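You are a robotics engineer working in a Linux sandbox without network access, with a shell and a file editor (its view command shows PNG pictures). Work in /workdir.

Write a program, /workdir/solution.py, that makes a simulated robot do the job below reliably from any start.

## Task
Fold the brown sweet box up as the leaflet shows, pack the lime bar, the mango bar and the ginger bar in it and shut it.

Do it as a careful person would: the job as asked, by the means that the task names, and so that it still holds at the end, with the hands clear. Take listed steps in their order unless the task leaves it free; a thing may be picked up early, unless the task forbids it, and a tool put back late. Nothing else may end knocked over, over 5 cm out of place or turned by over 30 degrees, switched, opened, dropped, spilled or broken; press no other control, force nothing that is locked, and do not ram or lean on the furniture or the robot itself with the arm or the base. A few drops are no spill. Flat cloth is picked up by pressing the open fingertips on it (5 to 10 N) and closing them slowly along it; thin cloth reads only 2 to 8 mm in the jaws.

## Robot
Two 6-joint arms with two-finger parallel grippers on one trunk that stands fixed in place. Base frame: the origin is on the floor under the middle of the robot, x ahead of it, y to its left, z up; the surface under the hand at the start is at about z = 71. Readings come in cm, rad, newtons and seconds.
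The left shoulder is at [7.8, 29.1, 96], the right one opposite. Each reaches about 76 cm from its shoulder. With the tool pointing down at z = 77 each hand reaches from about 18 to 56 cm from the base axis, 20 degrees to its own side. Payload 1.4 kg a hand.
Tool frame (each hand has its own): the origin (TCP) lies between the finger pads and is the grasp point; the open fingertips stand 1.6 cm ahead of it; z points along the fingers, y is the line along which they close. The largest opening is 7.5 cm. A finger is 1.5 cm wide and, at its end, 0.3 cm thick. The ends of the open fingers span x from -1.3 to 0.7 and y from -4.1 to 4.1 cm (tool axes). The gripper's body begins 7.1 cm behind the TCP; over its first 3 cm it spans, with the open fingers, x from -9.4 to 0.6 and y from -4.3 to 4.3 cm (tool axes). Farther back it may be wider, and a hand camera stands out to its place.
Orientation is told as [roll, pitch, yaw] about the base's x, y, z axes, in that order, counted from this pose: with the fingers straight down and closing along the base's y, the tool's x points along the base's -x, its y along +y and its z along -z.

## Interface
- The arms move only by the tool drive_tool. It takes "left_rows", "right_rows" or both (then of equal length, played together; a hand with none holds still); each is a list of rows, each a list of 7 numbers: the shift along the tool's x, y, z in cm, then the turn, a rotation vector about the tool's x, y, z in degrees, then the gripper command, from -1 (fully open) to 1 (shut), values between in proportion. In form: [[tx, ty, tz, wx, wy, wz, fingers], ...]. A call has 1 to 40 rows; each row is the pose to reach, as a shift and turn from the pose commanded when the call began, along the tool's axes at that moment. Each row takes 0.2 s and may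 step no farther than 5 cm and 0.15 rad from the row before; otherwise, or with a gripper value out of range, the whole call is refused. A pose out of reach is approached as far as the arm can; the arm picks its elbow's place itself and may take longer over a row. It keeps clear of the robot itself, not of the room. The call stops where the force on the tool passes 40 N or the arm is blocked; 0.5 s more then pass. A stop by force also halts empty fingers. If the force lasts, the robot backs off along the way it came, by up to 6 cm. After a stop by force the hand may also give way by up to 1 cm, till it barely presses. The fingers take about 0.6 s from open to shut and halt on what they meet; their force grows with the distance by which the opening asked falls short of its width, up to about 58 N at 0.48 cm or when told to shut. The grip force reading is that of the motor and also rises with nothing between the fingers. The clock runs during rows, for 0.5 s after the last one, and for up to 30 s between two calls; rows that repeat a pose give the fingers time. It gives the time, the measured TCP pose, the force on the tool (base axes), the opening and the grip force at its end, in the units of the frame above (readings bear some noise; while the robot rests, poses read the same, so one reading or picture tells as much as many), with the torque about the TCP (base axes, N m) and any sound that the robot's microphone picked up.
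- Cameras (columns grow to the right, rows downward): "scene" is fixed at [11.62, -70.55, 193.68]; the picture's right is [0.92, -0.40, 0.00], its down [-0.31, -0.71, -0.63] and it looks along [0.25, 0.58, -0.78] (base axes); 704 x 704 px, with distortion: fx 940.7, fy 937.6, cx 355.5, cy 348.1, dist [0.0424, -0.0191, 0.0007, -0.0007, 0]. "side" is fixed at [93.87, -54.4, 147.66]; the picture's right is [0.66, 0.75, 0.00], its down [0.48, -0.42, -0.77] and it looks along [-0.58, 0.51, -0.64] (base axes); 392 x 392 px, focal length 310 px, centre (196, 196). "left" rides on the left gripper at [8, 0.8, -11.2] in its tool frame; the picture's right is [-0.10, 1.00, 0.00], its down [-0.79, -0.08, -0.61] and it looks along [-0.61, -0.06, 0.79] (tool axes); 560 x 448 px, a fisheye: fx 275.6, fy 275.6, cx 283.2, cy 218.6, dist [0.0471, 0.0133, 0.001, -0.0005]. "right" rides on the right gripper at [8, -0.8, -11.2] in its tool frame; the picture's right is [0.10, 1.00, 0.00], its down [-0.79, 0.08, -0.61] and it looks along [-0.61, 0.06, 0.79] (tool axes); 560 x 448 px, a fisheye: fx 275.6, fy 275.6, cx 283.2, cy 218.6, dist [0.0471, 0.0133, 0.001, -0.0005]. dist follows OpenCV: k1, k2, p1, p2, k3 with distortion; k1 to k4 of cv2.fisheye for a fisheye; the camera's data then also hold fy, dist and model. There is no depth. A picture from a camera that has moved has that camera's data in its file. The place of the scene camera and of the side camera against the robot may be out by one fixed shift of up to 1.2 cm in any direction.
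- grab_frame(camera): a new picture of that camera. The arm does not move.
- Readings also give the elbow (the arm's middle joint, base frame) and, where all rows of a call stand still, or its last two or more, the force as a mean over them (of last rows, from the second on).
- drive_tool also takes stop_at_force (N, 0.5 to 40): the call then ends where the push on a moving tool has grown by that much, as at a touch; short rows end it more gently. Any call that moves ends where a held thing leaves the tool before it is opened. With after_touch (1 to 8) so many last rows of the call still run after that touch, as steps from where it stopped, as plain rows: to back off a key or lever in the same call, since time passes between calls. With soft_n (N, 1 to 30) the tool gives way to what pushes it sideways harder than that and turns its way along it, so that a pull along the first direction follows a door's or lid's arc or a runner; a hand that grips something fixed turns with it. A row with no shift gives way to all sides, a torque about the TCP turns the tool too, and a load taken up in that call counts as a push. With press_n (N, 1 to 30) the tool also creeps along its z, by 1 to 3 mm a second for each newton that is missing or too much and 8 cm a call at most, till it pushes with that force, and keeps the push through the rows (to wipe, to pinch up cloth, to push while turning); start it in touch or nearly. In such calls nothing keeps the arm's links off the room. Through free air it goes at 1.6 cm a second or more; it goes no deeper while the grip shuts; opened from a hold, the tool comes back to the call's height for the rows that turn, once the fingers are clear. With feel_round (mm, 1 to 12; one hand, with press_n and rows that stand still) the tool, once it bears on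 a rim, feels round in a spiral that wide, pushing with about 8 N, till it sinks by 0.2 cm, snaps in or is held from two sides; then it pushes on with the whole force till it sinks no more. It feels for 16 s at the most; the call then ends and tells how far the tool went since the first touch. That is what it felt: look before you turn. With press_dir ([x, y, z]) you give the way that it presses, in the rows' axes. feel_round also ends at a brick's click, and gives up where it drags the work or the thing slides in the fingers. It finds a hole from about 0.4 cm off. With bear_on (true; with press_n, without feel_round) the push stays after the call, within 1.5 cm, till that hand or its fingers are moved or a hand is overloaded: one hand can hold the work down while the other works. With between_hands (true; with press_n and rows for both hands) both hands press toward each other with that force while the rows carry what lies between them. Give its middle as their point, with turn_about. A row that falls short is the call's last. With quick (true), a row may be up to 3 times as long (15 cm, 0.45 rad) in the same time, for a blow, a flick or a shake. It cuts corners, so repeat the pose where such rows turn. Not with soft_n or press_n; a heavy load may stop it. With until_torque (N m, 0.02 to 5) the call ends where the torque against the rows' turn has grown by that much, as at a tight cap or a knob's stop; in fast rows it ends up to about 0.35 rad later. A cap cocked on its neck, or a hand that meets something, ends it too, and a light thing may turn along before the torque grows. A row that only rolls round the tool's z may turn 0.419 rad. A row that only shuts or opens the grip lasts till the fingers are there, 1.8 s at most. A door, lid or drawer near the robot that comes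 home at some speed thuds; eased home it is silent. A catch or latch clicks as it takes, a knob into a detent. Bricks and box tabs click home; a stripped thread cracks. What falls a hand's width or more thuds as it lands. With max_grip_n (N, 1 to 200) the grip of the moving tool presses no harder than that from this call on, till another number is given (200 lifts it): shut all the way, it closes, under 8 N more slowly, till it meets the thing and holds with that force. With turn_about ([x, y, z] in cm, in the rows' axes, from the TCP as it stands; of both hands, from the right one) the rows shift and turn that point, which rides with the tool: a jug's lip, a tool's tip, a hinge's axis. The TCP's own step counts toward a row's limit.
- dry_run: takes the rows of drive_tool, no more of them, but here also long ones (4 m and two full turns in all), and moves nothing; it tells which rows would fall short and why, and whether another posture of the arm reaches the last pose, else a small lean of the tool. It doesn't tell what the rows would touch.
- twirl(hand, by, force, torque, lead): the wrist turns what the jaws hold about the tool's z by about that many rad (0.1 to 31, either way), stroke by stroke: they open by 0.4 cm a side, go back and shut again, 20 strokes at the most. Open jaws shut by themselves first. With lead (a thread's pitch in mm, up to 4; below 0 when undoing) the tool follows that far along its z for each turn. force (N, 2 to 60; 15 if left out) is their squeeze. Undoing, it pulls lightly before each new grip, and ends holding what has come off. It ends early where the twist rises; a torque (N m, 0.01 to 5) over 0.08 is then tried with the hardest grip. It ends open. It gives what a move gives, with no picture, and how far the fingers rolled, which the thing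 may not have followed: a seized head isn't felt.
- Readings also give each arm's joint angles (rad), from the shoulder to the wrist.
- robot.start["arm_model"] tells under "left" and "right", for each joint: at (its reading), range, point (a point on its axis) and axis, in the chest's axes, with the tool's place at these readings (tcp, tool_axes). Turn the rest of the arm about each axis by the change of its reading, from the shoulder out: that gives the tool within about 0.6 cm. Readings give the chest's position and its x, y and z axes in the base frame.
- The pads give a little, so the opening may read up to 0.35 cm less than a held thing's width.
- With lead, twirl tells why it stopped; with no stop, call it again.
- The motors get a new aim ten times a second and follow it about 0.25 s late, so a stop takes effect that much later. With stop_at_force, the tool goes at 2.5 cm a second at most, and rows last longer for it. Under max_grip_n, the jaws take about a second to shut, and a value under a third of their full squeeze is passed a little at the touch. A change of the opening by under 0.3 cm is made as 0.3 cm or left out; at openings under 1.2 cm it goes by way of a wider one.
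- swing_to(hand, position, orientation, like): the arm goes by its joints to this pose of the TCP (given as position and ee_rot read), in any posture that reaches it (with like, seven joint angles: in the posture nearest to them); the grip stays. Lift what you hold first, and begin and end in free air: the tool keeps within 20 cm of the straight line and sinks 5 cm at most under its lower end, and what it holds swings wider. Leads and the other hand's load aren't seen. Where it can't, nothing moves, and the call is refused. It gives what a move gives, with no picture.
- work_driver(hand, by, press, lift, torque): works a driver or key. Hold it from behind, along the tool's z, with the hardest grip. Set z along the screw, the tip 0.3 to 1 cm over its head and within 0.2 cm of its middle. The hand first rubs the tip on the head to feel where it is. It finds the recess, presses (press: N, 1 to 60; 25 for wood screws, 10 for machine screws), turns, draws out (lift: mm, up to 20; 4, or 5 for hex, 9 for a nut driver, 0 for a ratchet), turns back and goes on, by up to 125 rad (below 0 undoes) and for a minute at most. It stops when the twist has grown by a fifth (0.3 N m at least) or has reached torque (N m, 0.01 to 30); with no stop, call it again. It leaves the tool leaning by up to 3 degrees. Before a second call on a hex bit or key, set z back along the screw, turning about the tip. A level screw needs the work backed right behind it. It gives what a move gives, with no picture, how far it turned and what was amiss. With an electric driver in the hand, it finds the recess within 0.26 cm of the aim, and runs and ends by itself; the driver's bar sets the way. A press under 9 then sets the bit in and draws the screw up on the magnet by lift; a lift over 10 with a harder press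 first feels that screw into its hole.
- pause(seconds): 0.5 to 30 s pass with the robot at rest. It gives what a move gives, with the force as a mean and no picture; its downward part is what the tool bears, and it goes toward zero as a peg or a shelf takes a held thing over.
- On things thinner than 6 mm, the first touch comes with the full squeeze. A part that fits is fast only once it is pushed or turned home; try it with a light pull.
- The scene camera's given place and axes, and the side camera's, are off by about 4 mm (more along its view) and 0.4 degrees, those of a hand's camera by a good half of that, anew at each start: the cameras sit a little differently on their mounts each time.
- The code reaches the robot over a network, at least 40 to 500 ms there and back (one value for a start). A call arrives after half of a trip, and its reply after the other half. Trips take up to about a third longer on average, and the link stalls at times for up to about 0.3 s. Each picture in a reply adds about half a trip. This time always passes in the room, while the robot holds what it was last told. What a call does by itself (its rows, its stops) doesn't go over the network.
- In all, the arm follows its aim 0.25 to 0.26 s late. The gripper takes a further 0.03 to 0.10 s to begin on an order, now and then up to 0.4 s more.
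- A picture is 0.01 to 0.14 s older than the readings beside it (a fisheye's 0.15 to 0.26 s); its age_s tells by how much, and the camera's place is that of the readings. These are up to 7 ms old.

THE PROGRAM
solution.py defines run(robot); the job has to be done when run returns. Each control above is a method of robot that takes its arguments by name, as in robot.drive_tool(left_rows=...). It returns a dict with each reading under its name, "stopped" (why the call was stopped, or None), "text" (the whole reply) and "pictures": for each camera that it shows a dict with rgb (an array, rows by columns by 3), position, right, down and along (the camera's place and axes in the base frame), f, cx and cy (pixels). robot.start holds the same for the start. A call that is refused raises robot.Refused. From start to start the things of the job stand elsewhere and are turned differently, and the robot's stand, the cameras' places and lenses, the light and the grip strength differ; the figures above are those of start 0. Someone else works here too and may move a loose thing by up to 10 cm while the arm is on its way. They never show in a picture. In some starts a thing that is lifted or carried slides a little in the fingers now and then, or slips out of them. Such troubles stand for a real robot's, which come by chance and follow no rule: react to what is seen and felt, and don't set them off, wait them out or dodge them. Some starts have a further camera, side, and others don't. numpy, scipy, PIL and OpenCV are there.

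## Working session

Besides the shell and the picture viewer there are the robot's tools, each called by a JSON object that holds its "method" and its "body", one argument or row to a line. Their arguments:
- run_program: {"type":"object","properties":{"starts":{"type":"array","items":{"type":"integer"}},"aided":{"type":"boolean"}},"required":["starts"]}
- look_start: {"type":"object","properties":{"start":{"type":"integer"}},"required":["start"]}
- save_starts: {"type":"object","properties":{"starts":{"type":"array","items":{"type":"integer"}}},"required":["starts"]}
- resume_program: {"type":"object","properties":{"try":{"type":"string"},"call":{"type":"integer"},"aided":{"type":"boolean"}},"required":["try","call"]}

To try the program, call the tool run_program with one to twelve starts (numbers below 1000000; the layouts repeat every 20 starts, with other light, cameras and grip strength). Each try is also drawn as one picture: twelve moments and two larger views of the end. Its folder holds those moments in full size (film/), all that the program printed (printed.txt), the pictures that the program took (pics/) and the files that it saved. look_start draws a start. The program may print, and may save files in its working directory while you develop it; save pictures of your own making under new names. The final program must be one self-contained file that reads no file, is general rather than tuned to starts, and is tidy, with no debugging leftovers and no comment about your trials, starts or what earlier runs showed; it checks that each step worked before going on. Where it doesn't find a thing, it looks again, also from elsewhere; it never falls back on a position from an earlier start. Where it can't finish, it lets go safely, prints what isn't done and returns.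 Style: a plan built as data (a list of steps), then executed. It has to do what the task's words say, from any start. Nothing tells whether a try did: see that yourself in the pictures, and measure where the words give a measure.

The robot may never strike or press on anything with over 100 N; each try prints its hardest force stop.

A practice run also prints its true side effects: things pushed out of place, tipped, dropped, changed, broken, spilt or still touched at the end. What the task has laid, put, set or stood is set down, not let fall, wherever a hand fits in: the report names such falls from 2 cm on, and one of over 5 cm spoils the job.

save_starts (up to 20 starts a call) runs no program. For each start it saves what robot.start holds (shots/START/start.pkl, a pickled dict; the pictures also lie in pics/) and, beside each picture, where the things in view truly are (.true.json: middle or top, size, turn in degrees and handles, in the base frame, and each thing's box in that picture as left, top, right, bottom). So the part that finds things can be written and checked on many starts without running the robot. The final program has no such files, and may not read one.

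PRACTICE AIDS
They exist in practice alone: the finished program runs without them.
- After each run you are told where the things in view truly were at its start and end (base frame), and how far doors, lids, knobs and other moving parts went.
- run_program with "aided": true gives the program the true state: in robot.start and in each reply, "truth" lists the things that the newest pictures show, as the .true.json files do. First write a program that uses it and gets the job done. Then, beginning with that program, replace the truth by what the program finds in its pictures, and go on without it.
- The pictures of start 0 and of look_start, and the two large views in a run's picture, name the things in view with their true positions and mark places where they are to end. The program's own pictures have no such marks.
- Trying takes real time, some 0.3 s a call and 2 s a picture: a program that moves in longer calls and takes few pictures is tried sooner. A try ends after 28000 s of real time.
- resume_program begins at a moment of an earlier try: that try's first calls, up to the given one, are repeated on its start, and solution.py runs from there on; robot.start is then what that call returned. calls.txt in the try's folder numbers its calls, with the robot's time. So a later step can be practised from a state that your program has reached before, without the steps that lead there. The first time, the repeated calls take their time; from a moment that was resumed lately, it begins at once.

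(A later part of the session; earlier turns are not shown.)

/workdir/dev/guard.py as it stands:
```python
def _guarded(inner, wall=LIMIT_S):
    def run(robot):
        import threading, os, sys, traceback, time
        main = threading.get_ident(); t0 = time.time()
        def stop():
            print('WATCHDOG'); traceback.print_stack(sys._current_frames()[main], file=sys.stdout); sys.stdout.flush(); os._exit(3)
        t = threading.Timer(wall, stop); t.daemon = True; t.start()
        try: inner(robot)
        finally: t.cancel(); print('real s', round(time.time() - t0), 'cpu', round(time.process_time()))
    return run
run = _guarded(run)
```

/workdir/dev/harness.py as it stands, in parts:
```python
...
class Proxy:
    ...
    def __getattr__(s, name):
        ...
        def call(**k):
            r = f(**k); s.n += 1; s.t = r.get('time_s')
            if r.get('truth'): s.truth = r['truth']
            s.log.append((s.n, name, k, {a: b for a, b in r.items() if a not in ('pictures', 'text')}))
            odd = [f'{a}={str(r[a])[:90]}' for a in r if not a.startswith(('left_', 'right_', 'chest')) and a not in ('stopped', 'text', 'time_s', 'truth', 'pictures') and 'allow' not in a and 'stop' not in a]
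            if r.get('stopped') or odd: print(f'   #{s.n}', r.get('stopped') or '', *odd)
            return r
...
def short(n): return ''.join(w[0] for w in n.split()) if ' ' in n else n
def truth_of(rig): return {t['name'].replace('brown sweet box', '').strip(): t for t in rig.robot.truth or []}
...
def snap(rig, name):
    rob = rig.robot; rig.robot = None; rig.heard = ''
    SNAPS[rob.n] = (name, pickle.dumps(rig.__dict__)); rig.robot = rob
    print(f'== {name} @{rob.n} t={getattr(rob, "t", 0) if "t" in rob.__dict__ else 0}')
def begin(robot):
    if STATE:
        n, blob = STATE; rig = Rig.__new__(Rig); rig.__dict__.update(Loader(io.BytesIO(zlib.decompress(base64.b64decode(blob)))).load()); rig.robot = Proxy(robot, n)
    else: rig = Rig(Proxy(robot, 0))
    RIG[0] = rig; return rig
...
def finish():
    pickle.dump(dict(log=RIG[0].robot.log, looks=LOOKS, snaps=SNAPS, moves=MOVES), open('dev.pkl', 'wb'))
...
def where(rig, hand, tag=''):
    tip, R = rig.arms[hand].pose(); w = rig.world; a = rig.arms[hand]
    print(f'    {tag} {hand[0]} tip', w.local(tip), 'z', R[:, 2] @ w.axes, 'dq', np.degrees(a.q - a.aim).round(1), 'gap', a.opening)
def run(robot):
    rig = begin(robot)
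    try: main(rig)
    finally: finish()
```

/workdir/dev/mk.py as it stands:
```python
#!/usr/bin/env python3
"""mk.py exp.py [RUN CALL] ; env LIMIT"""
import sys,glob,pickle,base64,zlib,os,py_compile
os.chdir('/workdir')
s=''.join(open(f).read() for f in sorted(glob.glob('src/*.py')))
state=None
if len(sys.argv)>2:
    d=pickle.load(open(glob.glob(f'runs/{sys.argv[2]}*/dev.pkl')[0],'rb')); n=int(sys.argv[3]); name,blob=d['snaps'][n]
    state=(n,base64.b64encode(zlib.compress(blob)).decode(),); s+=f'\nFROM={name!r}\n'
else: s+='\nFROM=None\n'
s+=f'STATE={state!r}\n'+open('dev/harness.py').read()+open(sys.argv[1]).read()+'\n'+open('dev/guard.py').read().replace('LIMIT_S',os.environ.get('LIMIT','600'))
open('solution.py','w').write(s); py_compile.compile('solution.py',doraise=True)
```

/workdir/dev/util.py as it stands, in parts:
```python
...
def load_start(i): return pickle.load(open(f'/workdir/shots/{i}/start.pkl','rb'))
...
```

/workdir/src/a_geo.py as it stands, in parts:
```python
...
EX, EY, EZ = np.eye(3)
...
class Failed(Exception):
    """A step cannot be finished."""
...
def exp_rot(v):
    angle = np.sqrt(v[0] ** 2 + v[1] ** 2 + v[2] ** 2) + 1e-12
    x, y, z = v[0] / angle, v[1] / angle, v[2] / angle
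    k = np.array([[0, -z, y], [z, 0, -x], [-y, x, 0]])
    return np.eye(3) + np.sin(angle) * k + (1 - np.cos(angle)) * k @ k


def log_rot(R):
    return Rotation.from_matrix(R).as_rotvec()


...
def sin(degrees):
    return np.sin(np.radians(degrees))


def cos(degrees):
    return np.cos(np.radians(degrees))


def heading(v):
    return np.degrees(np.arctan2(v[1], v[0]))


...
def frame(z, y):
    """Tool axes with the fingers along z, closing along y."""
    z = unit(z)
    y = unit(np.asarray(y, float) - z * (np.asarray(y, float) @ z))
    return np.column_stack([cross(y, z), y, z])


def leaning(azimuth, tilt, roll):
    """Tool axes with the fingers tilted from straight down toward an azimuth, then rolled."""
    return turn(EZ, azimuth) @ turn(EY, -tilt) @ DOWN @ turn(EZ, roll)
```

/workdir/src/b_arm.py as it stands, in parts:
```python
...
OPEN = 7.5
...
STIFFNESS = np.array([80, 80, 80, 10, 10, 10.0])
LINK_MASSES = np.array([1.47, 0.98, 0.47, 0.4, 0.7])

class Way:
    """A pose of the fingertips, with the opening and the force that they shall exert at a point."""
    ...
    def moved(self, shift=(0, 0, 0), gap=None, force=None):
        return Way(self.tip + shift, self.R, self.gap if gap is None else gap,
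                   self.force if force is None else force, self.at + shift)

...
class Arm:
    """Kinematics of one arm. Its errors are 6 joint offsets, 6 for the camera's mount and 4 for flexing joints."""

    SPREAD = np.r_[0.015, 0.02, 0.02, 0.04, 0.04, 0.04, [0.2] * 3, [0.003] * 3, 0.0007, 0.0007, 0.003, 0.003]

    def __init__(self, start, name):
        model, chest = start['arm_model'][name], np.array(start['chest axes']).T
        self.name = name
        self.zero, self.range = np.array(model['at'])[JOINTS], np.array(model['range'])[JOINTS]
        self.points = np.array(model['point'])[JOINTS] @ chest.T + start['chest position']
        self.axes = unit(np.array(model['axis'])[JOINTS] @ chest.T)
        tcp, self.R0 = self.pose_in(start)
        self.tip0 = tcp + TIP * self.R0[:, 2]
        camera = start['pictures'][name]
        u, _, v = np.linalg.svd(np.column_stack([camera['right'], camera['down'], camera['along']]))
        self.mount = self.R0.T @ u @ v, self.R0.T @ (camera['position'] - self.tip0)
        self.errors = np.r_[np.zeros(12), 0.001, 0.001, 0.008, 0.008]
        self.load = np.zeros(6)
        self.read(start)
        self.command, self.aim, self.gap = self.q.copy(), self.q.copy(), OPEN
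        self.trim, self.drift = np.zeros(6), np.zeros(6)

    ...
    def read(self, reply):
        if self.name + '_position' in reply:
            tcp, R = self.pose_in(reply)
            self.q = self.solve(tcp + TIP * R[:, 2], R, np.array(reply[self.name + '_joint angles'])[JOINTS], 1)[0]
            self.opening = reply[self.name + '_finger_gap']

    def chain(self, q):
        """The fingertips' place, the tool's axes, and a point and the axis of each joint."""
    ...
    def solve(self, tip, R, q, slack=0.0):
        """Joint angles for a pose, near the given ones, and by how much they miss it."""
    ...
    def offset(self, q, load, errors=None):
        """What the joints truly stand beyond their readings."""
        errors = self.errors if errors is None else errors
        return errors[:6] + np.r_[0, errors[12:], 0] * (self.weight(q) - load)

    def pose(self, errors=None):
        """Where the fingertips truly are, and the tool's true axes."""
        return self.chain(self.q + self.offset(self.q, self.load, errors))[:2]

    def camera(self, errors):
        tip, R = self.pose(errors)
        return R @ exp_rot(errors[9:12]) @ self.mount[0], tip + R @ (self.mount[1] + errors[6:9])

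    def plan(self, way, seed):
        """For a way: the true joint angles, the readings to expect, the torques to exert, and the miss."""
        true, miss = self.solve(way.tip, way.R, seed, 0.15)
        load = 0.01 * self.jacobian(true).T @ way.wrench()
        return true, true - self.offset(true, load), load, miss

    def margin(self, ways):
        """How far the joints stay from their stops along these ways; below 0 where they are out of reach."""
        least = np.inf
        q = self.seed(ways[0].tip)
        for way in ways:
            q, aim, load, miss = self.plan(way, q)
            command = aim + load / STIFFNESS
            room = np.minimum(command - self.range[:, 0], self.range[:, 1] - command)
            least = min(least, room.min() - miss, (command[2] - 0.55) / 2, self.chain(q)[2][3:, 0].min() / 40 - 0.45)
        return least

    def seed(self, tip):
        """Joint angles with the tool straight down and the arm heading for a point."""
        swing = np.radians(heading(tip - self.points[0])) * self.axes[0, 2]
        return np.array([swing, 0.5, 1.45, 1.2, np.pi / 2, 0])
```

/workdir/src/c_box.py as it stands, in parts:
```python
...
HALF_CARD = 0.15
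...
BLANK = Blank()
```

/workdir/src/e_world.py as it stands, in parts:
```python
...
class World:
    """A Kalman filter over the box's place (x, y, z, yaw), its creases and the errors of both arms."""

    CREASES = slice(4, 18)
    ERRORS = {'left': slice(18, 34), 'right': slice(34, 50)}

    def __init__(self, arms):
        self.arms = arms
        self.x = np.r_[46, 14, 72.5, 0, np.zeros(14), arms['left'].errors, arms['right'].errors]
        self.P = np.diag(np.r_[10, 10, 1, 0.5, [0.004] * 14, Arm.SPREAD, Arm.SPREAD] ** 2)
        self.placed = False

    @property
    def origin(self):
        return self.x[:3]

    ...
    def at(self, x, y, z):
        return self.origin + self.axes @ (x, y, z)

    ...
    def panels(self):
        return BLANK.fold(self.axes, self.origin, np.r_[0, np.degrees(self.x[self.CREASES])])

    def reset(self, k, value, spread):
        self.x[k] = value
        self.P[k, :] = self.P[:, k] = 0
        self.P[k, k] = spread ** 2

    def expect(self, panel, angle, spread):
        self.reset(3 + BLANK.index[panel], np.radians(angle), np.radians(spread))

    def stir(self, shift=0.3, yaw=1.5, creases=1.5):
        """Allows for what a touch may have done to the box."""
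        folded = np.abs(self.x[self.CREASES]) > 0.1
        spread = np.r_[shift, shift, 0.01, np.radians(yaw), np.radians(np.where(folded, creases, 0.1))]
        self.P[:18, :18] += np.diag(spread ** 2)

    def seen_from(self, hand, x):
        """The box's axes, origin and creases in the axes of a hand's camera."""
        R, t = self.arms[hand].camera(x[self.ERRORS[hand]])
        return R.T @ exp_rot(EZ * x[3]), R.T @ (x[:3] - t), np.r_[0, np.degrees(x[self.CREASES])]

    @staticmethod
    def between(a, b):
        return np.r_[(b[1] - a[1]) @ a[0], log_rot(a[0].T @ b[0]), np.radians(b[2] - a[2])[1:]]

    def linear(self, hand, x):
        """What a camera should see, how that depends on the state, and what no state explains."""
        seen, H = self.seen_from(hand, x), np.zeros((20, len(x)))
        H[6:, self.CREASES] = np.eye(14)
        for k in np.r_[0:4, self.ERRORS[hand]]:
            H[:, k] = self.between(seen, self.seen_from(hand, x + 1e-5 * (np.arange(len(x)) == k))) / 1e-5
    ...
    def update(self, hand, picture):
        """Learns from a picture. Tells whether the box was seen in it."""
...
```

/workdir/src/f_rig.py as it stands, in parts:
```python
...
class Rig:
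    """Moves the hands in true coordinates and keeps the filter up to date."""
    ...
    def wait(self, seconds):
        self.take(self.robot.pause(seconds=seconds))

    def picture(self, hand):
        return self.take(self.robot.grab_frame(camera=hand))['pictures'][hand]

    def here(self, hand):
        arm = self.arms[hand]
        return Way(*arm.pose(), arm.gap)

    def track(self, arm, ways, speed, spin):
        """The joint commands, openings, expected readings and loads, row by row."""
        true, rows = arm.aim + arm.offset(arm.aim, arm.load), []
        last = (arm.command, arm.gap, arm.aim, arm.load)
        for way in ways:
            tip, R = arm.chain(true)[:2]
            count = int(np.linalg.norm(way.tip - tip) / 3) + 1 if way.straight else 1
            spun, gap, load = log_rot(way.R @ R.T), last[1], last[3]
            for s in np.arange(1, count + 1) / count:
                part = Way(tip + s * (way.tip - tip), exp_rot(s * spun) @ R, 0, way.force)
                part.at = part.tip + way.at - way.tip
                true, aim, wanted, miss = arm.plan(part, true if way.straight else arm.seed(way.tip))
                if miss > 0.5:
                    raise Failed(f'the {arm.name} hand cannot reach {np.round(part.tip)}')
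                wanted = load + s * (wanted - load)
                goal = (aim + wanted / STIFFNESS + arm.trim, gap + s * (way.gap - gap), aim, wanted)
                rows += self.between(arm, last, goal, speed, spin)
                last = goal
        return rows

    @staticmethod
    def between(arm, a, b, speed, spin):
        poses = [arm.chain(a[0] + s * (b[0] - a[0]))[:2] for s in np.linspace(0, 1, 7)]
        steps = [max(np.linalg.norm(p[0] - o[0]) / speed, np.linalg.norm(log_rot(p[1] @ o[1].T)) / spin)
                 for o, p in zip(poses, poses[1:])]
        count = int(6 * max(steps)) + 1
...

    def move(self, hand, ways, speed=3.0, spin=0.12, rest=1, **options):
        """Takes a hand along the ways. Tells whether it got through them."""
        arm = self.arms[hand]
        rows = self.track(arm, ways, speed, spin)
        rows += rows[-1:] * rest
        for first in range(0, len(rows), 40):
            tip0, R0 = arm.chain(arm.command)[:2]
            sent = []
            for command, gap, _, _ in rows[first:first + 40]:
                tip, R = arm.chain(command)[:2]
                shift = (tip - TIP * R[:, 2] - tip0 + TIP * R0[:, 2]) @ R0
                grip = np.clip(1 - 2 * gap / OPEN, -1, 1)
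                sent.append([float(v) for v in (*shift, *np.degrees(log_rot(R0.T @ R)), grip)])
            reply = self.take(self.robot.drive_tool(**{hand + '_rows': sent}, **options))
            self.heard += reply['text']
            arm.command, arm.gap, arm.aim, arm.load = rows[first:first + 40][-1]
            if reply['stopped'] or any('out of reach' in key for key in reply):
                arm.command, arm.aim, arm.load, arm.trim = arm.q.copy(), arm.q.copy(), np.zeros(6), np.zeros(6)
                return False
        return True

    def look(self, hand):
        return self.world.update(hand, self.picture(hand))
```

```bash
cd /workdir
python3 - <<'E'
import re
s=open('src/b_arm.py').read()
s=s.replace('''Its errors are 6 joint offsets, 6 for the camera's mount and 4 for flexing joints."""

    SPREAD = np.r_[0.015, 0.02, 0.02, 0.04, 0.04, 0.04, [0.2] * 3, [0.003] * 3, 0.0007, 0.0007, 0.003, 0.003]
''','''Its errors: 6 joint offsets, 6 of the camera's mount, 4 joints' flex, 3 of its foot."""

    SPREAD = np.r_[0.015, 0.02, 0.02, 0.04, 0.04, 0.04, [0.2] * 3, [0.003] * 3, 0.0007, 0.0007, 0.003, 0.003, 1, 1, 0.5]
''')
s=s.replace("0.001, 0.001, 0.008, 0.008]","0.001, 0.001, 0.008, 0.008, np.zeros(3)]")
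s=s.replace("errors[12:], 0]","errors[12:16], 0]")
s=s.replace("self.trim, self.drift = np.zeros(6), np.zeros(6)","self.drag = np.zeros(6)")
s=s.replace("LINK_MASSES =","FRICTION = np.radians([0.08, 0.42, 0.3, 0.2, 0.11, 0.11])\nSAG = np.radians([0, 0, 0.2, -0.05, 0, 0])\nLINK_MASSES =")
s=s.replace('''        return self.chain(self.q + self.offset(self.q, self.load, errors))[:2]
''','''        errors = self.errors if errors is None else errors
        tip, R = self.chain(self.q + self.offset(self.q, self.load, errors))[:2]
        return tip + errors[16:], R

    def aimed(self):
        """The true joint angles that the arm was last sent to, and their pose."""
        true = self.aim + self.offset(self.aim, self.load)
        tip, R = self.chain(true)[:2]
        return true, tip + self.errors[16:], R
''')
s=s.replace("self.solve(way.tip, way.R, seed, 0.15)","self.solve(way.tip - self.errors[16:], way.R, seed, 0.15)")
s=s.replace('''            room = np.minimum(command - self.range[:, 0], self.range[:, 1] - command)
''','''            room = np.minimum(np.minimum(aim, command) - self.range[:, 0], self.range[:, 1] - np.maximum(aim, command))
''')
s=s.replace("(command[2] - 0.55) / 2,","(min(aim[2], command[2]) - 0.35) / 2,")
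open('src/b_arm.py','w').write(s)
s=open('src/e_world.py').read()
s=s.replace("slice(18, 34), 'right': slice(34, 50)","slice(18, 37), 'right': slice(37, 56)")
s=s.replace('''    def reset(self, k''','''    def top(self):
        """The height of the box's highest corner."""
        return max((outline @ R.T + t)[:, 2].max() for outline, R, t in zip(BLANK.outline, *self.panels()))

    def reset(self, k''')
open('src/e_world.py','w').write(s)
s=open('src/f_rig.py').read()
i=s.index("    def track(self"); j=s.index("    @staticmethod\n    def between")
s=s[:i]+'''    def track(self, arm, ways, speed, spin):
        """The joint commands, openings, expected readings and loads, row by row."""
        true, tip, R = arm.aimed()
        last, rows = (arm.aim + arm.load / STIFFNESS, arm.gap, arm.aim, arm.load), []
        for way in ways:
            count = int(np.linalg.norm(way.tip - tip) / 3) + 1 if way.straight else 1
            spun, gap, load = log_rot(way.R @ R.T), last[1], last[3]
            for s in np.arange(1, count + 1) / count:
                part = Way(tip + s * (way.tip - tip), exp_rot(s * spun) @ R, 0, way.force)
                part.at = part.tip + way.at - way.tip
                true, aim, wanted, miss = arm.plan(part, true if way.straight else arm.seed(way.tip))
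                if miss > 0.5:
                    raise Failed(f'the {arm.name} hand cannot reach {np.round(part.tip)}')
                wanted = load + s * (wanted - load)
                goal = (aim + wanted / STIFFNESS, gap + s * (way.gap - gap), aim, wanted)
                rows += self.between(arm, last, goal, speed, spin)
                last = goal
            tip, R = way.tip, way.R
        aim = arm.aim
        for k, row in enumerate(rows):
            arm.drag, aim = np.clip(arm.drag + (row[2] - aim) / np.radians(0.3), -1, 1), row[2]
            rows[k] = (row[0] + arm.drag * FRICTION - SAG, *row[1:])
        return rows

'''+s[j:]
s=s.replace("arm.command, arm.aim, arm.load, arm.trim = arm.q.copy(), arm.q.copy(), np.zeros(6), np.zeros(6)","arm.command, arm.aim, arm.load = arm.q.copy(), arm.q.copy(), np.zeros(6)")
s=s.replace("return Way(*arm.pose(), arm.gap)","return Way(*arm.aimed()[1:], arm.gap)")
s=s.replace("spin=0.12","spin=0.11")
s=s[:s.index("    def look(self")]+'''    def travel(self, hand, way):
        """Takes a hand to a pose over the top of the box."""
        arm, here = self.arms[hand], self.here(hand)
        clear = max(self.world.top(), self.world.origin[2] + 2.6) + 1.5
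        if np.linalg.norm((way.tip - here.tip)[:2]) < 2 and np.linalg.norm(log_rot(way.R @ here.R.T)) < 0.2:
            return self.move(hand, [way])
        for height in clear + np.arange(0, 13, 3):
            up, over = (w.moved(EZ * max(0, height - w.tip[2]), force=(0, 0, 0)) for w in (here, way))
            a, b = arm.plan(up, arm.aimed()[0])[0], arm.plan(over, arm.seed(over.tip))[0]
            poses = [arm.chain(a + s * (b - a))[:2] for s in np.linspace(0, 1, 12)]
            if min((HAND_POINTS @ R.T + tip)[:, 2].min() for tip, R in poses) + arm.errors[18] > clear - 1.2:
                break
        over.straight = False
        return self.move(hand, [up, over, way])

    def look(self, hand):
        return self.world.update(hand, self.picture(hand))

    def survey(self, hand):
        """Looks for the box from above, from one place after another."""
        arm = self.arms[hand]
        for x, y, height, roll in ((0, 3, 17, 0), (-4, -6, 20, 35), (-4, 10, 20, -35), (-8, 2, 24, 0)):
            middle = self.world.origin + (x, y, 0)
            azimuth = heading(middle - arm.points[0])
            reach = min(np.linalg.norm((middle - arm.points[0])[:2]) - 6, 44)
            tip = np.r_[arm.points[0, :2] + reach * np.array([cos(azimuth), sin(azimuth)]), middle[2] + height]
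            tip[2] = max(tip[2], self.world.top() + 3)
            self.travel(hand, Way(tip, leaning(azimuth, 0, roll), OPEN))
            if self.look(hand):
                return
        raise Failed('the box is not to be seen')

    def approach(self, hand, plan):
        """Goes to the first way of a plan and looks, till the plan stays the same. Gives its ways."""
        for _ in range(5):
            first = plan()[0]
            self.travel(hand, first)
            if not self.look(hand):
                self.survey(hand)
                continue
            ways = plan()
            if np.linalg.norm(ways[0].tip - first.tip) < 2 and np.linalg.norm(log_rot(ways[0].R @ first.R.T)) < 0.15:
                return ways
        raise Failed('the box does not stay where it is seen')
'''
open('src/f_rig.py','w').write(s)
s=open('src/b_arm.py').read()
s=s.replace("LINK_MASSES =","HAND_POINTS = np.array([(x, y, z) for x, z in ((0, 0), (-9.4, -8.7), (1, -8.7)) for y in (-4.3, 4.3)] + [(9.5, 0, -12.5)])\nLINK_MASSES =")
open('src/b_arm.py','w').write(s)
s=open('dev/harness.py').read()
s=s.replace("'text', 'time_s', 'truth', 'pictures')","'text', 'time_s', 'truth', 'pictures', 'taken')")
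s=s.replace('''    rig = begin(robot)
    try: main(rig)
    finally: finish()
''','''    import contextlib, traceback
    with open('out.txt', 'w', buffering=1) as f, contextlib.redirect_stdout(f):
        rig = begin(robot)
        try: main(rig)
        except Exception: traceback.print_exc(limit=-3, file=f)
        finally: finish()
''')
open('dev/harness.py','w').write(s)
E
cat > src/g_fold.py <<'E'


# ---------------------------------------------------------------- folding a flap with one hand

KEPT = 0.59


class Pliers:
    """One fingertip pins the panel that lies on the table while the other finger folds its flap up and over.

    Points are (u, z) across the crease: u runs from the crease out along the flat flap.
    """

    PIN_FORCE = 15

    def __init__(self, world, panel, length, along, flip, shift=0.0):
        i = BLANK.index[panel]
        self.out = world.axes @ BLANK.out[i]
        self.origin = world.at(*(BLANK.pivot[i] + along * BLANK.axis[i] + shift * BLANK.out[i]))
        self.length, self.flip, self.start = length, flip, max(0.0, world.angle(panel))
        self.pin = np.array([-min(OPEN - 0.75 - self.face(self.start, 1)[-1, 0], length + 0.7), HALF_CARD])

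    def face(self, angle, side):
        """Points on the flap's outer (1) or inner (-1) face."""
        radius = np.linspace(0, self.length, 60)[:, None]
        return radius * (cos(angle), sin(angle)) + side * HALF_CARD * np.array([sin(angle), -cos(angle)])

    def way(self, tilt, gap, lift=0.0, press=0.0):
        closing = cos(tilt) * self.out + sin(tilt) * EZ
        pin = self.origin + self.pin[0] * self.out + (self.pin[1] + lift + 0.15 * abs(sin(tilt))) * EZ
        R = frame(sin(tilt) * self.out - cos(tilt) * EZ, self.flip * closing)
        return Way(pin + (0.15 + gap / 2) * closing, R, gap, -press * EZ, pin)

    def stroke(self, goal, most_tilt):
        """Angles of the flap, each with the tool's tilt and opening."""
        tilt = -np.degrees(0.3 / (self.length - self.pin[0])) * (self.start < 8)
        edge = self.face(self.start, 1)[-1] - self.pin
        depth = edge @ (-sin(tilt), cos(tilt))
        steps, widest = [], tilt
        for angle in np.linspace(self.start, goal, int((goal - self.start) / 2.5) + 2):
            outer, inner = self.face(angle, 1) - self.pin, self.face(angle, -1) - self.pin
            widest = max(widest, heading(outer[-1]) - np.degrees(np.arcsin(min(1, depth / np.linalg.norm(outer[-1])))))
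            if widest > most_tilt and angle - most_tilt < 45:
                break
            tilt = min(widest, most_tilt, heading(outer[32]) if angle > 90 else 90)
            closing, up = np.array([cos(tilt), sin(tilt)]), np.array([-sin(tilt), cos(tilt)])
            if (inner @ closing).min() < 0.4:
                break
            steps.append((angle, tilt, (outer[outer @ up > min(0, depth) - 0.02] @ closing).max() - 0.15))
        return steps

    def ways(self, steps, height):
        """Hover, touch and press; lift by the edge; push over; let go."""
        (_, tilt, gap), force = steps[0], self.PIN_FORCE
        wide = min(gap + 0.5, OPEN)
        down = [self.way(tilt, wide, height), self.way(tilt, wide, 0.8), self.way(tilt, wide, -0.3),
                self.way(tilt, wide, 0, force)]
        lift = [self.way(t, g, 0, force) for a, t, g in steps if a - t < 60]
        for way in lift:
            way.gap -= 0.45
        push = [self.way(t, g, 0, force) for a, t, g in steps if a - t >= 60]
        rest = KEPT * steps[-1][0]
        free = min(OPEN, self.face(rest, 1)[-1, 0] - self.pin[0] + 1.5)
        back = [self.way(t, g + 0.2, 0, force) for a, t, g in steps[::-4] if a > max(rest, 95)]
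        away = [self.way(steps[-1][1] / 2, free, 0, force), self.way(2, free, 0, 5), self.way(2, free, 0.5),
                self.way(2, free, self.length * sin(rest + 10) + 1.8)]
        return down, lift, push, back + away


def plan_pliers(rig, hand, panel, length, rest, places, shift):
    """The most effective stroke that the arm can reach."""
    world, arm = rig.world, rig.arms[hand]
    goal = min(max(rest / KEPT, world.angle(panel) + 5), 176)
    for most_tilt in (40, 33, 27, 22, 18):
        options = []
        for along in places:
            for flip in (1, -1):
                pliers = Pliers(world, panel, length, along, flip, shift)
                steps = pliers.stroke(goal, most_tilt)
                parts = pliers.ways(steps, length * sin(min(pliers.start + 10, 90)) + 1.5)
                stroke = parts[1] + parts[2]
                room = arm.margin([parts[0][0], parts[0][-1]] + stroke[::6] + stroke[-1:])
                same = (parts[0][0].R[:, 0] @ rig.here(hand).R[:, 0])
                options.append((min(room, 0.15) + 0.05 * same - 0.01 * abs(along), room, steps, parts))
        options = [option for option in options if option[1] > 0.03]
        if options:
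            return max(options, key=lambda option: option[0])[2:]
    raise Failed(f'the {panel} is out of reach')


def fold_flap(rig, hand, panel, length, rest, places=(0, -2.5, 2.5), shift=0.0):
    """Folds a flap, stroke by stroke, so far that it springs back to the angle `rest`."""
    world, aim = rig.world, rest + 2
    for _ in range(8):
        def plan():
            return plan_pliers(rig, hand, panel, length, aim, places, shift)
        rig.approach(hand, lambda: plan()[1][0])
        if world.angle(panel) >= rest - 2:
            return
        steps, (down, lift, push, away) = plan()
        print('     stroke', np.array(steps[0]), np.array(steps[-1]), len(lift), len(push))  # DEV
        rig.move(hand, down[:2], max_grip_n=8)
        rig.move(hand, down[2:], speed=0.8)
        where(rig, hand, 'pressed')  # DEV
        if lift:
            rig.move(hand, lift[:1], rest=5)
            where(rig, hand, 'closed')  # DEV
            rig.move(hand, lift[1:], spin=0.07, rest=0)
            where(rig, hand, 'lifted')  # DEV
        if push:
            rig.move(hand, push, spin=0.07, max_grip_n=20)
            where(rig, hand, 'pushed')  # DEV
        peek(rig, hand, panel)  # DEV
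        rig.wait(5)
        rig.move(hand, away, speed=1.5, max_grip_n=20)
        world.stir()
        world.expect(panel, KEPT * steps[-1][0], 20)
    raise Failed(f'the {panel} does not stay folded')
E
cat >> dev/harness.py <<'E'
def peek(rig, hand, *panels):
    rig.picture(hand); T = truth_of(rig)
    print(f'    #{rig.robot.n} true', {short(n): t['now'] for n, t in T.items() if abs(t.get('now', 0)) > 1.5 and (not panels or n in panels or abs(t['now'] - rig.world.angle(n)) > 4)})
E
cat > dev/x2.py <<'E'
def main(rig):
    w=rig.world
    w.update('left',rig.robot.start['pictures']['left']); rig.survey('left')
    snap(rig,'side')
    fold_flap(rig,'left','left side',4.73,80)
    snap(rig,'done')
E
dev/mk.py dev/x2.py
cat > dev/mock.py <<'E'
# kinematic dry test of planning code (no pictures): returns a rig with the box at a pose
exec(open('/workdir/dev/lib.py').read())
class FakeRobot:
    def __init__(s,st): s.start=load_start(st)
def fake(st=1,x=48,y=18,yaw=-6,**ang):
    rig=Rig(FakeRobot(st)); rig.world.x[:4]=x,y,73.15,np.radians(yaw)
    for k,v in ang.items(): rig.world.expect(k.replace('_',' '),v,1)
    return rig
E
cat > /tmp/t.py <<'E'
exec(open('/workdir/dev/mock.py').read())
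for x,y,yaw in ((48.5,18,-6),(52.3,13.5,-24),(52,14,10),(43,17.5,-8)):
  for a in (0,20,33,55,75):
    rig=fake(1,x,y,yaw,left_side=a); t0=time.time()
    steps,parts=plan_pliers(rig,'left','left side',4.73,82,(0,-2.5,2.5),0)
    print(x,y,yaw,a,np.array(steps[0]),np.array(steps[-1]),'maxtilt',max(s[1] for s in steps).round(),[len(p) for p in parts],round(time.time()-t0,2))
print(np.array(plan_pliers(fake(1,43,17,-8,left_side=33),'left','left side',4.73,82,(0,),0)[0])[::3].T)
E
python3 /tmp/t.py
```

```text
48.5 18 -6 0 [ 0.   -2.55  6.61] [49.64 32.85  6.04] maxtilt 33.0 [4, 21, 0, 4] 0.16
48.5 18 -6 20 [20.  -0.   6.6] [67.1  31.49  5.63] maxtilt 31.0 [4, 20, 0, 4] 0.16Traceback (most recent call last):
  File "/tmp/t.py", line 6, in <module>
    print(x,y,yaw,a,np.array(steps[0]),np.array(steps[-1]),'maxtilt',max(s[1] for s in steps).round(),[len(p) for p in parts],round(time.time()-t0,2))
                                                                     ^^^^^^^^^^^^^^^^^^^^^^^^^^^^^^
AttributeError: 'int' object has no attribute 'round'
```

```bash
cd /workdir; sed -i "s/max(s\[1\] for s in steps).round()/round(max(s[1] for s in steps))/" /tmp/t.py; python3 /tmp/t.py
```

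```text
48.5 18 -6 0 [ 0.   -2.55  6.61] [49.64 32.85  6.04] maxtilt 33 [4, 21, 0, 4] 0.28
48.5 18 -6 20 [20.  -0.   6.6] [67.1  31.49  5.63] maxtilt 31 [4, 20, 0, 4] 0.3
48.5 18 -6 33 [33.  -0.   6.6] [138.98  27.     1.79] maxtilt 27 [4, 22, 22, 9] 0.73
48.5 18 -6 55 [55.  -0.   6.6] [138.98  14.01   3.  ] maxtilt 14 [4, 4, 31, 9] 0.09
48.5 18 -6 75 [75.  -0.   6.6] [138.98   2.15   5.03] maxtilt 2 [4, 0, 27, 9] 0.07
52.3 13.5 -24 0 [ 0.   -2.55  6.61] [39.71 25.59  6.23] maxtilt 26 [4, 17, 0, 4] 0.32
52.3 13.5 -24 20 [20.  -0.   6.6] [52.22 21.46  6.03] maxtilt 21 [4, 14, 0, 4] 0.42
52.3 13.5 -24 33 [33.  -0.   6.6] [134.05  22.     1.99] maxtilt 22 [4, 20, 22, 8] 1.14
52.3 13.5 -24 55 [55.  -0.   6.6] [138.98  14.01   3.  ] maxtilt 14 [4, 4, 31, 9] 0.08
52.3 13.5 -24 75 [75.  -0.   6.6] [138.98   2.15   5.03] maxtilt 2 [4, 0, 27, 9] 0.07
52 14 10 0 [ 0.   -2.55  6.61] [39.71 25.59  6.23] maxtilt 26 [4, 17, 0, 4] 0.3
52 14 10 20 [20.  -0.   6.6] [52.22 21.46  6.03] maxtilt 21 [4, 14, 0, 4] 0.38
52 14 10 33 [33.  -0.   6.6] [134.05  22.     1.99] maxtilt 22 [4, 20, 22, 8] 1.04
52 14 10 55 [55.  -0.   6.6] [138.98  14.01   3.  ] maxtilt 14 [4, 4, 31, 9] 0.11
52 14 10 75 [75.  -0.   6.6] [138.98   2.15   5.03] maxtilt 2 [4, 0, 27, 9] 0.1
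43 17.5 -8 0 [ 0.   -2.55  6.61] [57.08 38.41  5.87] maxtilt 38 [4, 24, 0, 4] 0.06
43 17.5 -8 20 [20.  -0.   6.6] [77.01 38.3   5.31] maxtilt 38 [4, 24, 0, 4] 0.06
43 17.5 -8 33 [33.  -0.   6.6] [138.98  33.     1.74] maxtilt 33 [4, 25, 19, 9] 0.21
43 17.5 -8 55 [55.  -0.   6.6] [138.98  14.01   3.  ] maxtilt 14 [4, 4, 31, 9] 0.1
43 17.5 -8 75 [75.  -0.   6.6] [138.98   2.15   5.03] maxtilt 2 [4, 0, 27, 9] 0.07
[[ 33.    40.39  47.79  55.18  62.58  69.97  77.36  84.76  92.15  99.55 106.94 114.34 121.73 129.12 136.52]
 [ -0.     4.41   8.78  13.1   17.38  21.62  25.81  29.95  33.    33.    33.    33.    33.    33.    33.  ]
 [  6.6    6.45   6.27   6.06   5.82   5.56   5.27   4.96   4.59   4.05   3.49   2.89   2.29   2.01   1.8 ]]
```

```bash
cd /workdir; python3 - <<'E'
s=open('src/g_fold.py').read()
s=s.replace('''            tilt = min(widest, most_tilt, heading(outer[32]) if angle > 90 else 90)
''','''            midway = heading(outer[32])
            rolled = max(widest, min(1.2 * (angle - max(self.start, 45)), midway))
            tilt = min(rolled, most_tilt, midway + max(0, 95 - angle))
''')
open('src/g_fold.py','w').write(s)
E
python3 /tmp/t.py | tail -8; dev/mk.py dev/x2.py
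```

```text
43 17.5 -8 0 [ 0.   -2.55  6.61] [57.08 38.41  5.87] maxtilt 38 [4, 24, 0, 4] 0.07
43 17.5 -8 20 [20.  -0.   6.6] [77.01 38.3   5.31] maxtilt 38 [4, 24, 0, 4] 0.07
43 17.5 -8 33 [33.  -0.   6.6] [138.98  33.     1.74] maxtilt 33 [4, 25, 19, 9] 0.21
43 17.5 -8 55 [55.  -0.   6.6] [138.98  33.     2.55] maxtilt 33 [4, 15, 20, 9] 0.17
43 17.5 -8 75 [75.  -0.   6.6] [138.98  24.93   3.76] maxtilt 27 [4, 0, 27, 9] 0.08
[[ 33.    40.39  47.79  55.18  62.58  69.97  77.36  84.76  92.15  99.55 106.94 114.34 121.73 129.12 136.52]
 [ -0.     4.41   8.78  13.1   21.09  29.96  33.    33.    33.    33.    33.    33.    33.    33.    33.  ]
 [  6.6    6.45   6.27   6.06   5.96   5.83   5.52   5.08   4.59   4.05   3.49   2.89   2.29   2.01   1.8 ]]
```

{"method": "run_program", "body": {
  "starts": [1],
  "aided": true
}}

```text
start 1: the program ran to its end; ended at 199 s after 88 calls; force stops 0; side effects: none; picture: runs/025_start1/film.png
truly, at the start (base frame, cm): brown sweet box middle [48.5, 18.4, 73.1], turned -6.0 degrees; lime bar middle [40.9, -11.4, 74.7], turned -91.0 degrees; brown sweet box inside top [48.5, 18.5, 73.3], turned -6.0 degrees; mango bar middle [48.9, -11.4, 74.7], turned -91.0 degrees; ginger bar middle [56.9, -11.5, 74.7], turned -91.0 degrees; brown sweet box left side middle [38.0, 19.6, 73.1], turned to -0.0 degrees (shut 90.0, open 0.0); brown sweet box left front ear middle [36.9, 9.9, 73.1], turned to -0.0 degrees (shut 90.0, open 0.0); brown sweet box left back ear middle [39.1, 29.0, 73.1], turned to 0.0 degrees (shut 90.0, open 0.0); sweets board middle [48.9, -11.4, 73.4], turned -91.0 degrees; brown sweet box front wall middle [47.4, 8.9, 73.1], turned to -0.0 degrees (shut 90.0, open 0.0); brown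 sweet box wall top middle [47.1, 6.2, 73.1], turned to -0.0 degrees (shut 90.0, open 0.0); brown sweet box back wall middle [49.5, 27.8, 73.1], turned to -0.0 degrees (shut 90.0, open 0.0); brown sweet box inner wall middle [46.8, 3.6, 73.1], turned to 0.0 degrees (shut 90.0, open 0.0); brown sweet box left lid wing middle [41.2, 38.2, 73.1], turned to 0.0 degrees (shut 90.0, open 0.0); brown sweet box right side middle [58.9, 17.2, 73.1], turned to -0.0 degrees (shut 90.0, open 0.0); brown sweet box lid middle [50.6, 36.8, 73.1], turned to 0.0 degrees (shut 90.0, open 0.0)
truly, at the end (base frame, cm): brown sweet box middle [49.3, 18.3, 73.2], turned -8.0 degrees; lime bar middle [40.9, -11.4, 74.7], turned -91.0 degrees; brown sweet box inside top [49.3, 18.4, 73.3], turned -8.0 degrees; mango bar middle [48.9, -11.4, 74.7], turned -91.0 degrees; ginger bar middle [56.9, -11.5, 74.7], turned -91.0 degrees; brown sweet box left side middle [38.9, 19.7, 73.3], turned to 4.5 degrees (shut 90.0, open 0.0); brown sweet box left back ear middle [40.3, 29.1, 73.3], turned to 0.1 degrees (shut 90.0, open 0.0); brown sweet box left front ear middle [37.6, 10.1, 73.3], turned to -0.0 degrees (shut 90.0, open 0.0); brown sweet box back wall middle [50.7, 27.7, 73.2], turned to 0.0 degrees (shut 90.0, open 0.0); brown sweet box front wall middle [48.0, 8.8, 73.2], turned to 0.0 degrees (shut 90.0, open 0.0); brown sweet box wall top middle [47.6, 6.2, 73.2], turned to -0.0 degrees (shut 90.0, open 0.0); brown sweet box inner wall middle [47.2, 3.5, 73.2], turned to -0.0 degrees (shut 90.0, open 0.0); brown sweet box left lid wing middle [42.6, 38.2, 73.2], turned to 0.0 degrees (shut 90.0, open 0.0); brown sweet box right side middle [59.7, 16.8, 73.2], turned to 0.0 degrees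 (shut 90.0, open 0.0); brown sweet box lid middle [51.9, 36.6, 73.2], turned to -0.0 degrees (shut 90.0, open 0.0); brown sweet box right back ear middle [61.1, 26.1, 73.2], turned to 0.0 degrees (shut 90.0, open 0.0)
truly, parts that move: brown sweet box left side turns from 90 (shut) to 0 (open) degrees: -0 at the start, -0 to 4.5 on the way, 4.5 at the end; brown sweet box left front ear turns from 90 (shut) to 0 (open) degrees: -0 at the start, -0 to -0 on the way, -0 at the end; brown sweet box left back ear turns from 90 (shut) to 0 (open) degrees: 0 at the start, 0 to 0.1 on the way, 0.1 at the end; brown sweet box front wall turns from 90 (shut) to 0 (open) degrees: -0 at the start, -0 to 0.1 on the way, 0 at the end; brown sweet box wall top turns from 90 (shut) to 0 (open) degrees: -0 at the start, -0 to -0 on the way, -0 at the end; brown sweet box back wall turns from 90 (shut) to 0 (open) degrees: -0 at the start, -0 to -0 on the way, 0 at the end; brown sweet box inner wall turns from 90 (shut) to 0 (open) degrees: 0 at the start, 0 to 0 on the way, -0 at the end; brown sweet box left lid wing turns from 90 (shut) to 0 (open) degrees: 0 at the start, 0 to 0 on the way, 0 at the end
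real s 257 cpu 15
```

```bash
cd /workdir; cat $(ls -d runs/* | tail -1)/out.txt
```

```text
  #0 l WIDE 0.95/173 box 46.9 17.5 -8 err(-1.6 -0.9 -0.6 -2 t0)
  #2 l 0.96/211 box 46.7 17.9 -6 err(-1.8 -0.5 -0.4 0 t0)
== side @2 t=None
  #4 l 0.83/81 box 46.8 17.8 -6 err(-1.7 -0.6 -0.1 -0 t0)
     stroke [ 0.   -2.55  6.61] [57.08 38.41  5.87] 24 0
    pressed l tip [-10.    -0.08  -0.08] z [ 0.04 -0.   -1.  ] dq [ 0.   0.2 -0.   0.3 -0.2  0.5] gap 7.16
    closed l tip [-9.91 -0.11 -0.07] z [ 0.02 -0.   -1.  ] dq [ 0.1  0.4 -0.6  1.5 -0.2  0.5] gap 6.24
    lifted l tip [-7.42  0.13  1.46] z [-0.57  0.01 -0.82] dq [-0.1 -0.7  0.8 -4.1  0.6 -1.8] gap 5.21
    #9 true {}
  #13 l 0.90/100 box 48.0 17.5 -7 err(-1.7 -0.6 -0.1 -0 t0)
  #15 l 0.91/92 box 48.0 17.5 -7 err(-1.7 -0.6 -0.2 -0 t0)
     stroke [ 0.   -2.55  6.61] [49.64 32.85  6.04] 21 0
    pressed l tip [-10.06  -0.19  -0.11] z [ 0.03 -0.   -1.  ] dq [ 0.2  0.3 -0.3  0.6 -0.2  0.1] gap 7.03
    closed l tip [-9.87 -0.17 -0.1 ] z [ 0.03 -0.01 -1.  ] dq [ 0.1  0.3 -0.2  0.7 -0.4  0. ] gap 6.34
    lifted l tip [-9.11  0.08  1.63] z [-0.55  0.01 -0.83] dq [ 0.1  0.6 -0.   0.2  0.4  0.3] gap 5.56
    #20 true {}
  #24 l 0.91/99 box 47.9 17.5 -7 err(-1.8 -0.6 -0.2 -0 t0)
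  #26 l 0.89/79 box 47.9 17.4 -7 err(-1.8 -0.7 -0.2 -0 t0)
     stroke [ 0.   -2.55  6.61] [49.64 32.85  6.04] 21 0
    pressed l tip [-9.98 -0.12 -0.12] z [ 0.03 -0.   -1.  ] dq [ 0.1  0.4 -0.4  0.6 -0.3  0.4] gap 7.06
    closed l tip [-9.83 -0.06 -0.11] z [ 0.03 -0.01 -1.  ] dq [-0.1  0.5 -0.5  1.  -0.4  0.3] gap 6.36
    lifted l tip [-8.96  0.19  1.52] z [-0.54  0.01 -0.84] dq [-0.1  0.1  0.9 -1.   0.4  0.2] gap 5.42
    #31 true {}
  #35 l 0.91/104 box 47.8 17.5 -8 err(-1.7 -0.6 -0.2 0 t0)
  #37 l 0.90/84 box 47.8 17.5 -8 err(-1.7 -0.6 -0.2 0 t0)
     stroke [ 0.   -2.55  6.61] [49.64 32.85  6.04] 21 0
    pressed l tip [-9.86 -0.03 -0.09] z [ 0.04 -0.   -1.  ] dq [ 0.   0.3 -0.3  0.4 -0.1  0.9] gap 7.03
    closed l tip [-9.83  0.05 -0.11] z [ 0.03  0.   -1.  ] dq [-0.1  0.3 -0.3  0.8 -0.1  0.2] gap 6.32
    lifted l tip [-9.06  0.29  1.64] z [-0.55  0.01 -0.83] dq [-0.2  0.4  0.3 -0.1  0.5  0.1] gap 5.75
    #42 true {}
  #46 l 0.89/103 box 47.7 17.5 -8 err(-1.7 -0.6 -0.2 0 t0)
  #48 l 0.88/83 box 47.6 17.5 -8 err(-1.8 -0.6 -0.2 0 t0)
     stroke [ 0.1  -2.55  6.61] [49.7  32.83  6.04] 21 0
    pressed l tip [-10.06  -0.09  -0.11] z [ 0.03 -0.01 -1.  ] dq [-0.   0.2 -0.   0.3 -0.4  0.3] gap 7.03
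    closed l tip [-9.87 -0.02 -0.1 ] z [ 0.03 -0.01 -1.  ] dq [-0.2  0.2 -0.   0.5 -0.4  0.1] gap 6.28
    lifted l tip [-9.04  0.21  1.59] z [-0.55  0.   -0.83] dq [-0.2  0.4  0.3 -0.2  0.3  0.1] gap 5.5
    #53 true {}
  #57 l 0.90/102 box 47.5 17.5 -8 err(-1.7 -0.7 -0.2 0 t0)
  #59 l 0.82/78 box 47.5 17.5 -8 err(-1.7 -0.7 -0.1 0 t0)
     stroke [ 0.64 -2.55  6.6 ] [50.05 32.68  6.03] 21 0
    pressed l tip [-9.96 -0.11 -0.1 ] z [ 0.03 -0.   -1.  ] dq [ 0.   0.3 -0.3  0.5 -0.3  0.5] gap 7.06
    closed l tip [-9.8  -0.05 -0.11] z [ 0.03 -0.   -1.  ] dq [-0.   0.3 -0.1  0.5 -0.3  0.5] gap 6.34
    lifted l tip [-9.1   0.22  1.58] z [-0.55  0.01 -0.84] dq [-0.1  0.4  0.4 -0.2  0.6  0.1] gap 5.42
    #64 true {'ls': 3.6}
  #68 l 0.90/90 box 47.5 17.6 -8 err(-1.8 -0.6 -0.1 0 t0)
  #70 l 0.83/83 box 47.5 17.6 -8 err(-1.8 -0.6 -0.1 0 t0)
     stroke [ 2.79 -2.55  6.6 ] [52.31 32.7   5.97] 21 0
    pressed l tip [-9.96 -0.19 -0.1 ] z [ 0.03 -0.01 -1.  ] dq [ 0.1  0.4 -0.4  0.6 -0.4  0.6] gap 7.06
    closed l tip [-9.77 -0.12 -0.08] z [ 0.03 -0.   -1.  ] dq [ 0.1  0.3 -0.3  0.6 -0.3  0.4] gap 6.32
    lifted l tip [-9.11  0.26  1.57] z [-0.55  0.01 -0.83] dq [-0.1  0.6  0.1  0.1  0.5  0.2] gap 5.44
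    #75 true {'ls': 3.3}
  #79 l 0.89/95 box 47.6 17.6 -8 err(-1.8 -0.6 -0.1 -0 t0)
  #81 l 0.81/77 box 47.6 17.5 -8 err(-1.8 -0.7 -0.1 -0 t0)
     stroke [ 2.96 -2.55  6.6 ] [52.42 32.64  5.97] 21 0
    pressed l tip [-10.06  -0.04  -0.1 ] z [ 0.03 -0.   -1.  ] dq [-0.   0.3 -0.2  0.6 -0.2  0.1] gap 7.1
    closed l tip [-9.87 -0.1  -0.09] z [ 0.03 -0.   -1.  ] dq [ 0.1  0.4 -0.4  0.9 -0.1  0.1] gap 6.28
    lifted l tip [-9.15  0.26  1.58] z [-0.55  0.01 -0.83] dq [-0.1  0.6  0.1  0.2  0.5 -0.1] gap 5.46
    #86 true {'ls': 4.5}
Traceback (most recent call last):
  File "solution.py", line 979, in run
    try: main(rig)
         ~~~~^^^^^
  File "solution.py", line 989, in main
    fold_flap(rig,'left','left side',4.73,80)
    ~~~~~~~~~^^^^^^^^^^^^^^^^^^^^^^^^^^^^^^^^
  File "solution.py", line 904, in fold_flap
    raise Failed(f'the {panel} does not stay folded')
<run_path>.Failed: the left side does not stay folded
```

```bash
cd /workdir; python3 - <<'E'
from PIL import Image
W=Image.new('RGB',(1600,1000))
for k,n in enumerate((15,20,59,64)):
    W.paste(Image.open(f'runs/025_start1/pics/{n:03d}_left.png').crop((160,110,400,260)).resize((800,500),Image.BICUBIC),(800*(k%2),500*(k//2)))
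W.save('v/a.png')
import pickle
d=pickle.load(open('runs/025_start1/dev.pkl','rb'))
for n,name,k,r in d['log'][14:22]: print(n,name,{a:b for a,b in k.items() if 'rows' not in a},r.get('left_finger_gap'),r.get('left_gripper_force'),r.get('left_wrist_force'),r.get('left_torque'))
E
```

```text
Traceback (most recent call last):
  File "<stdin>", line 4, in <module>
FileNotFoundError: [Errno 2] No such file or directory: 'runs/025_start1/pics/015_left.png'
```

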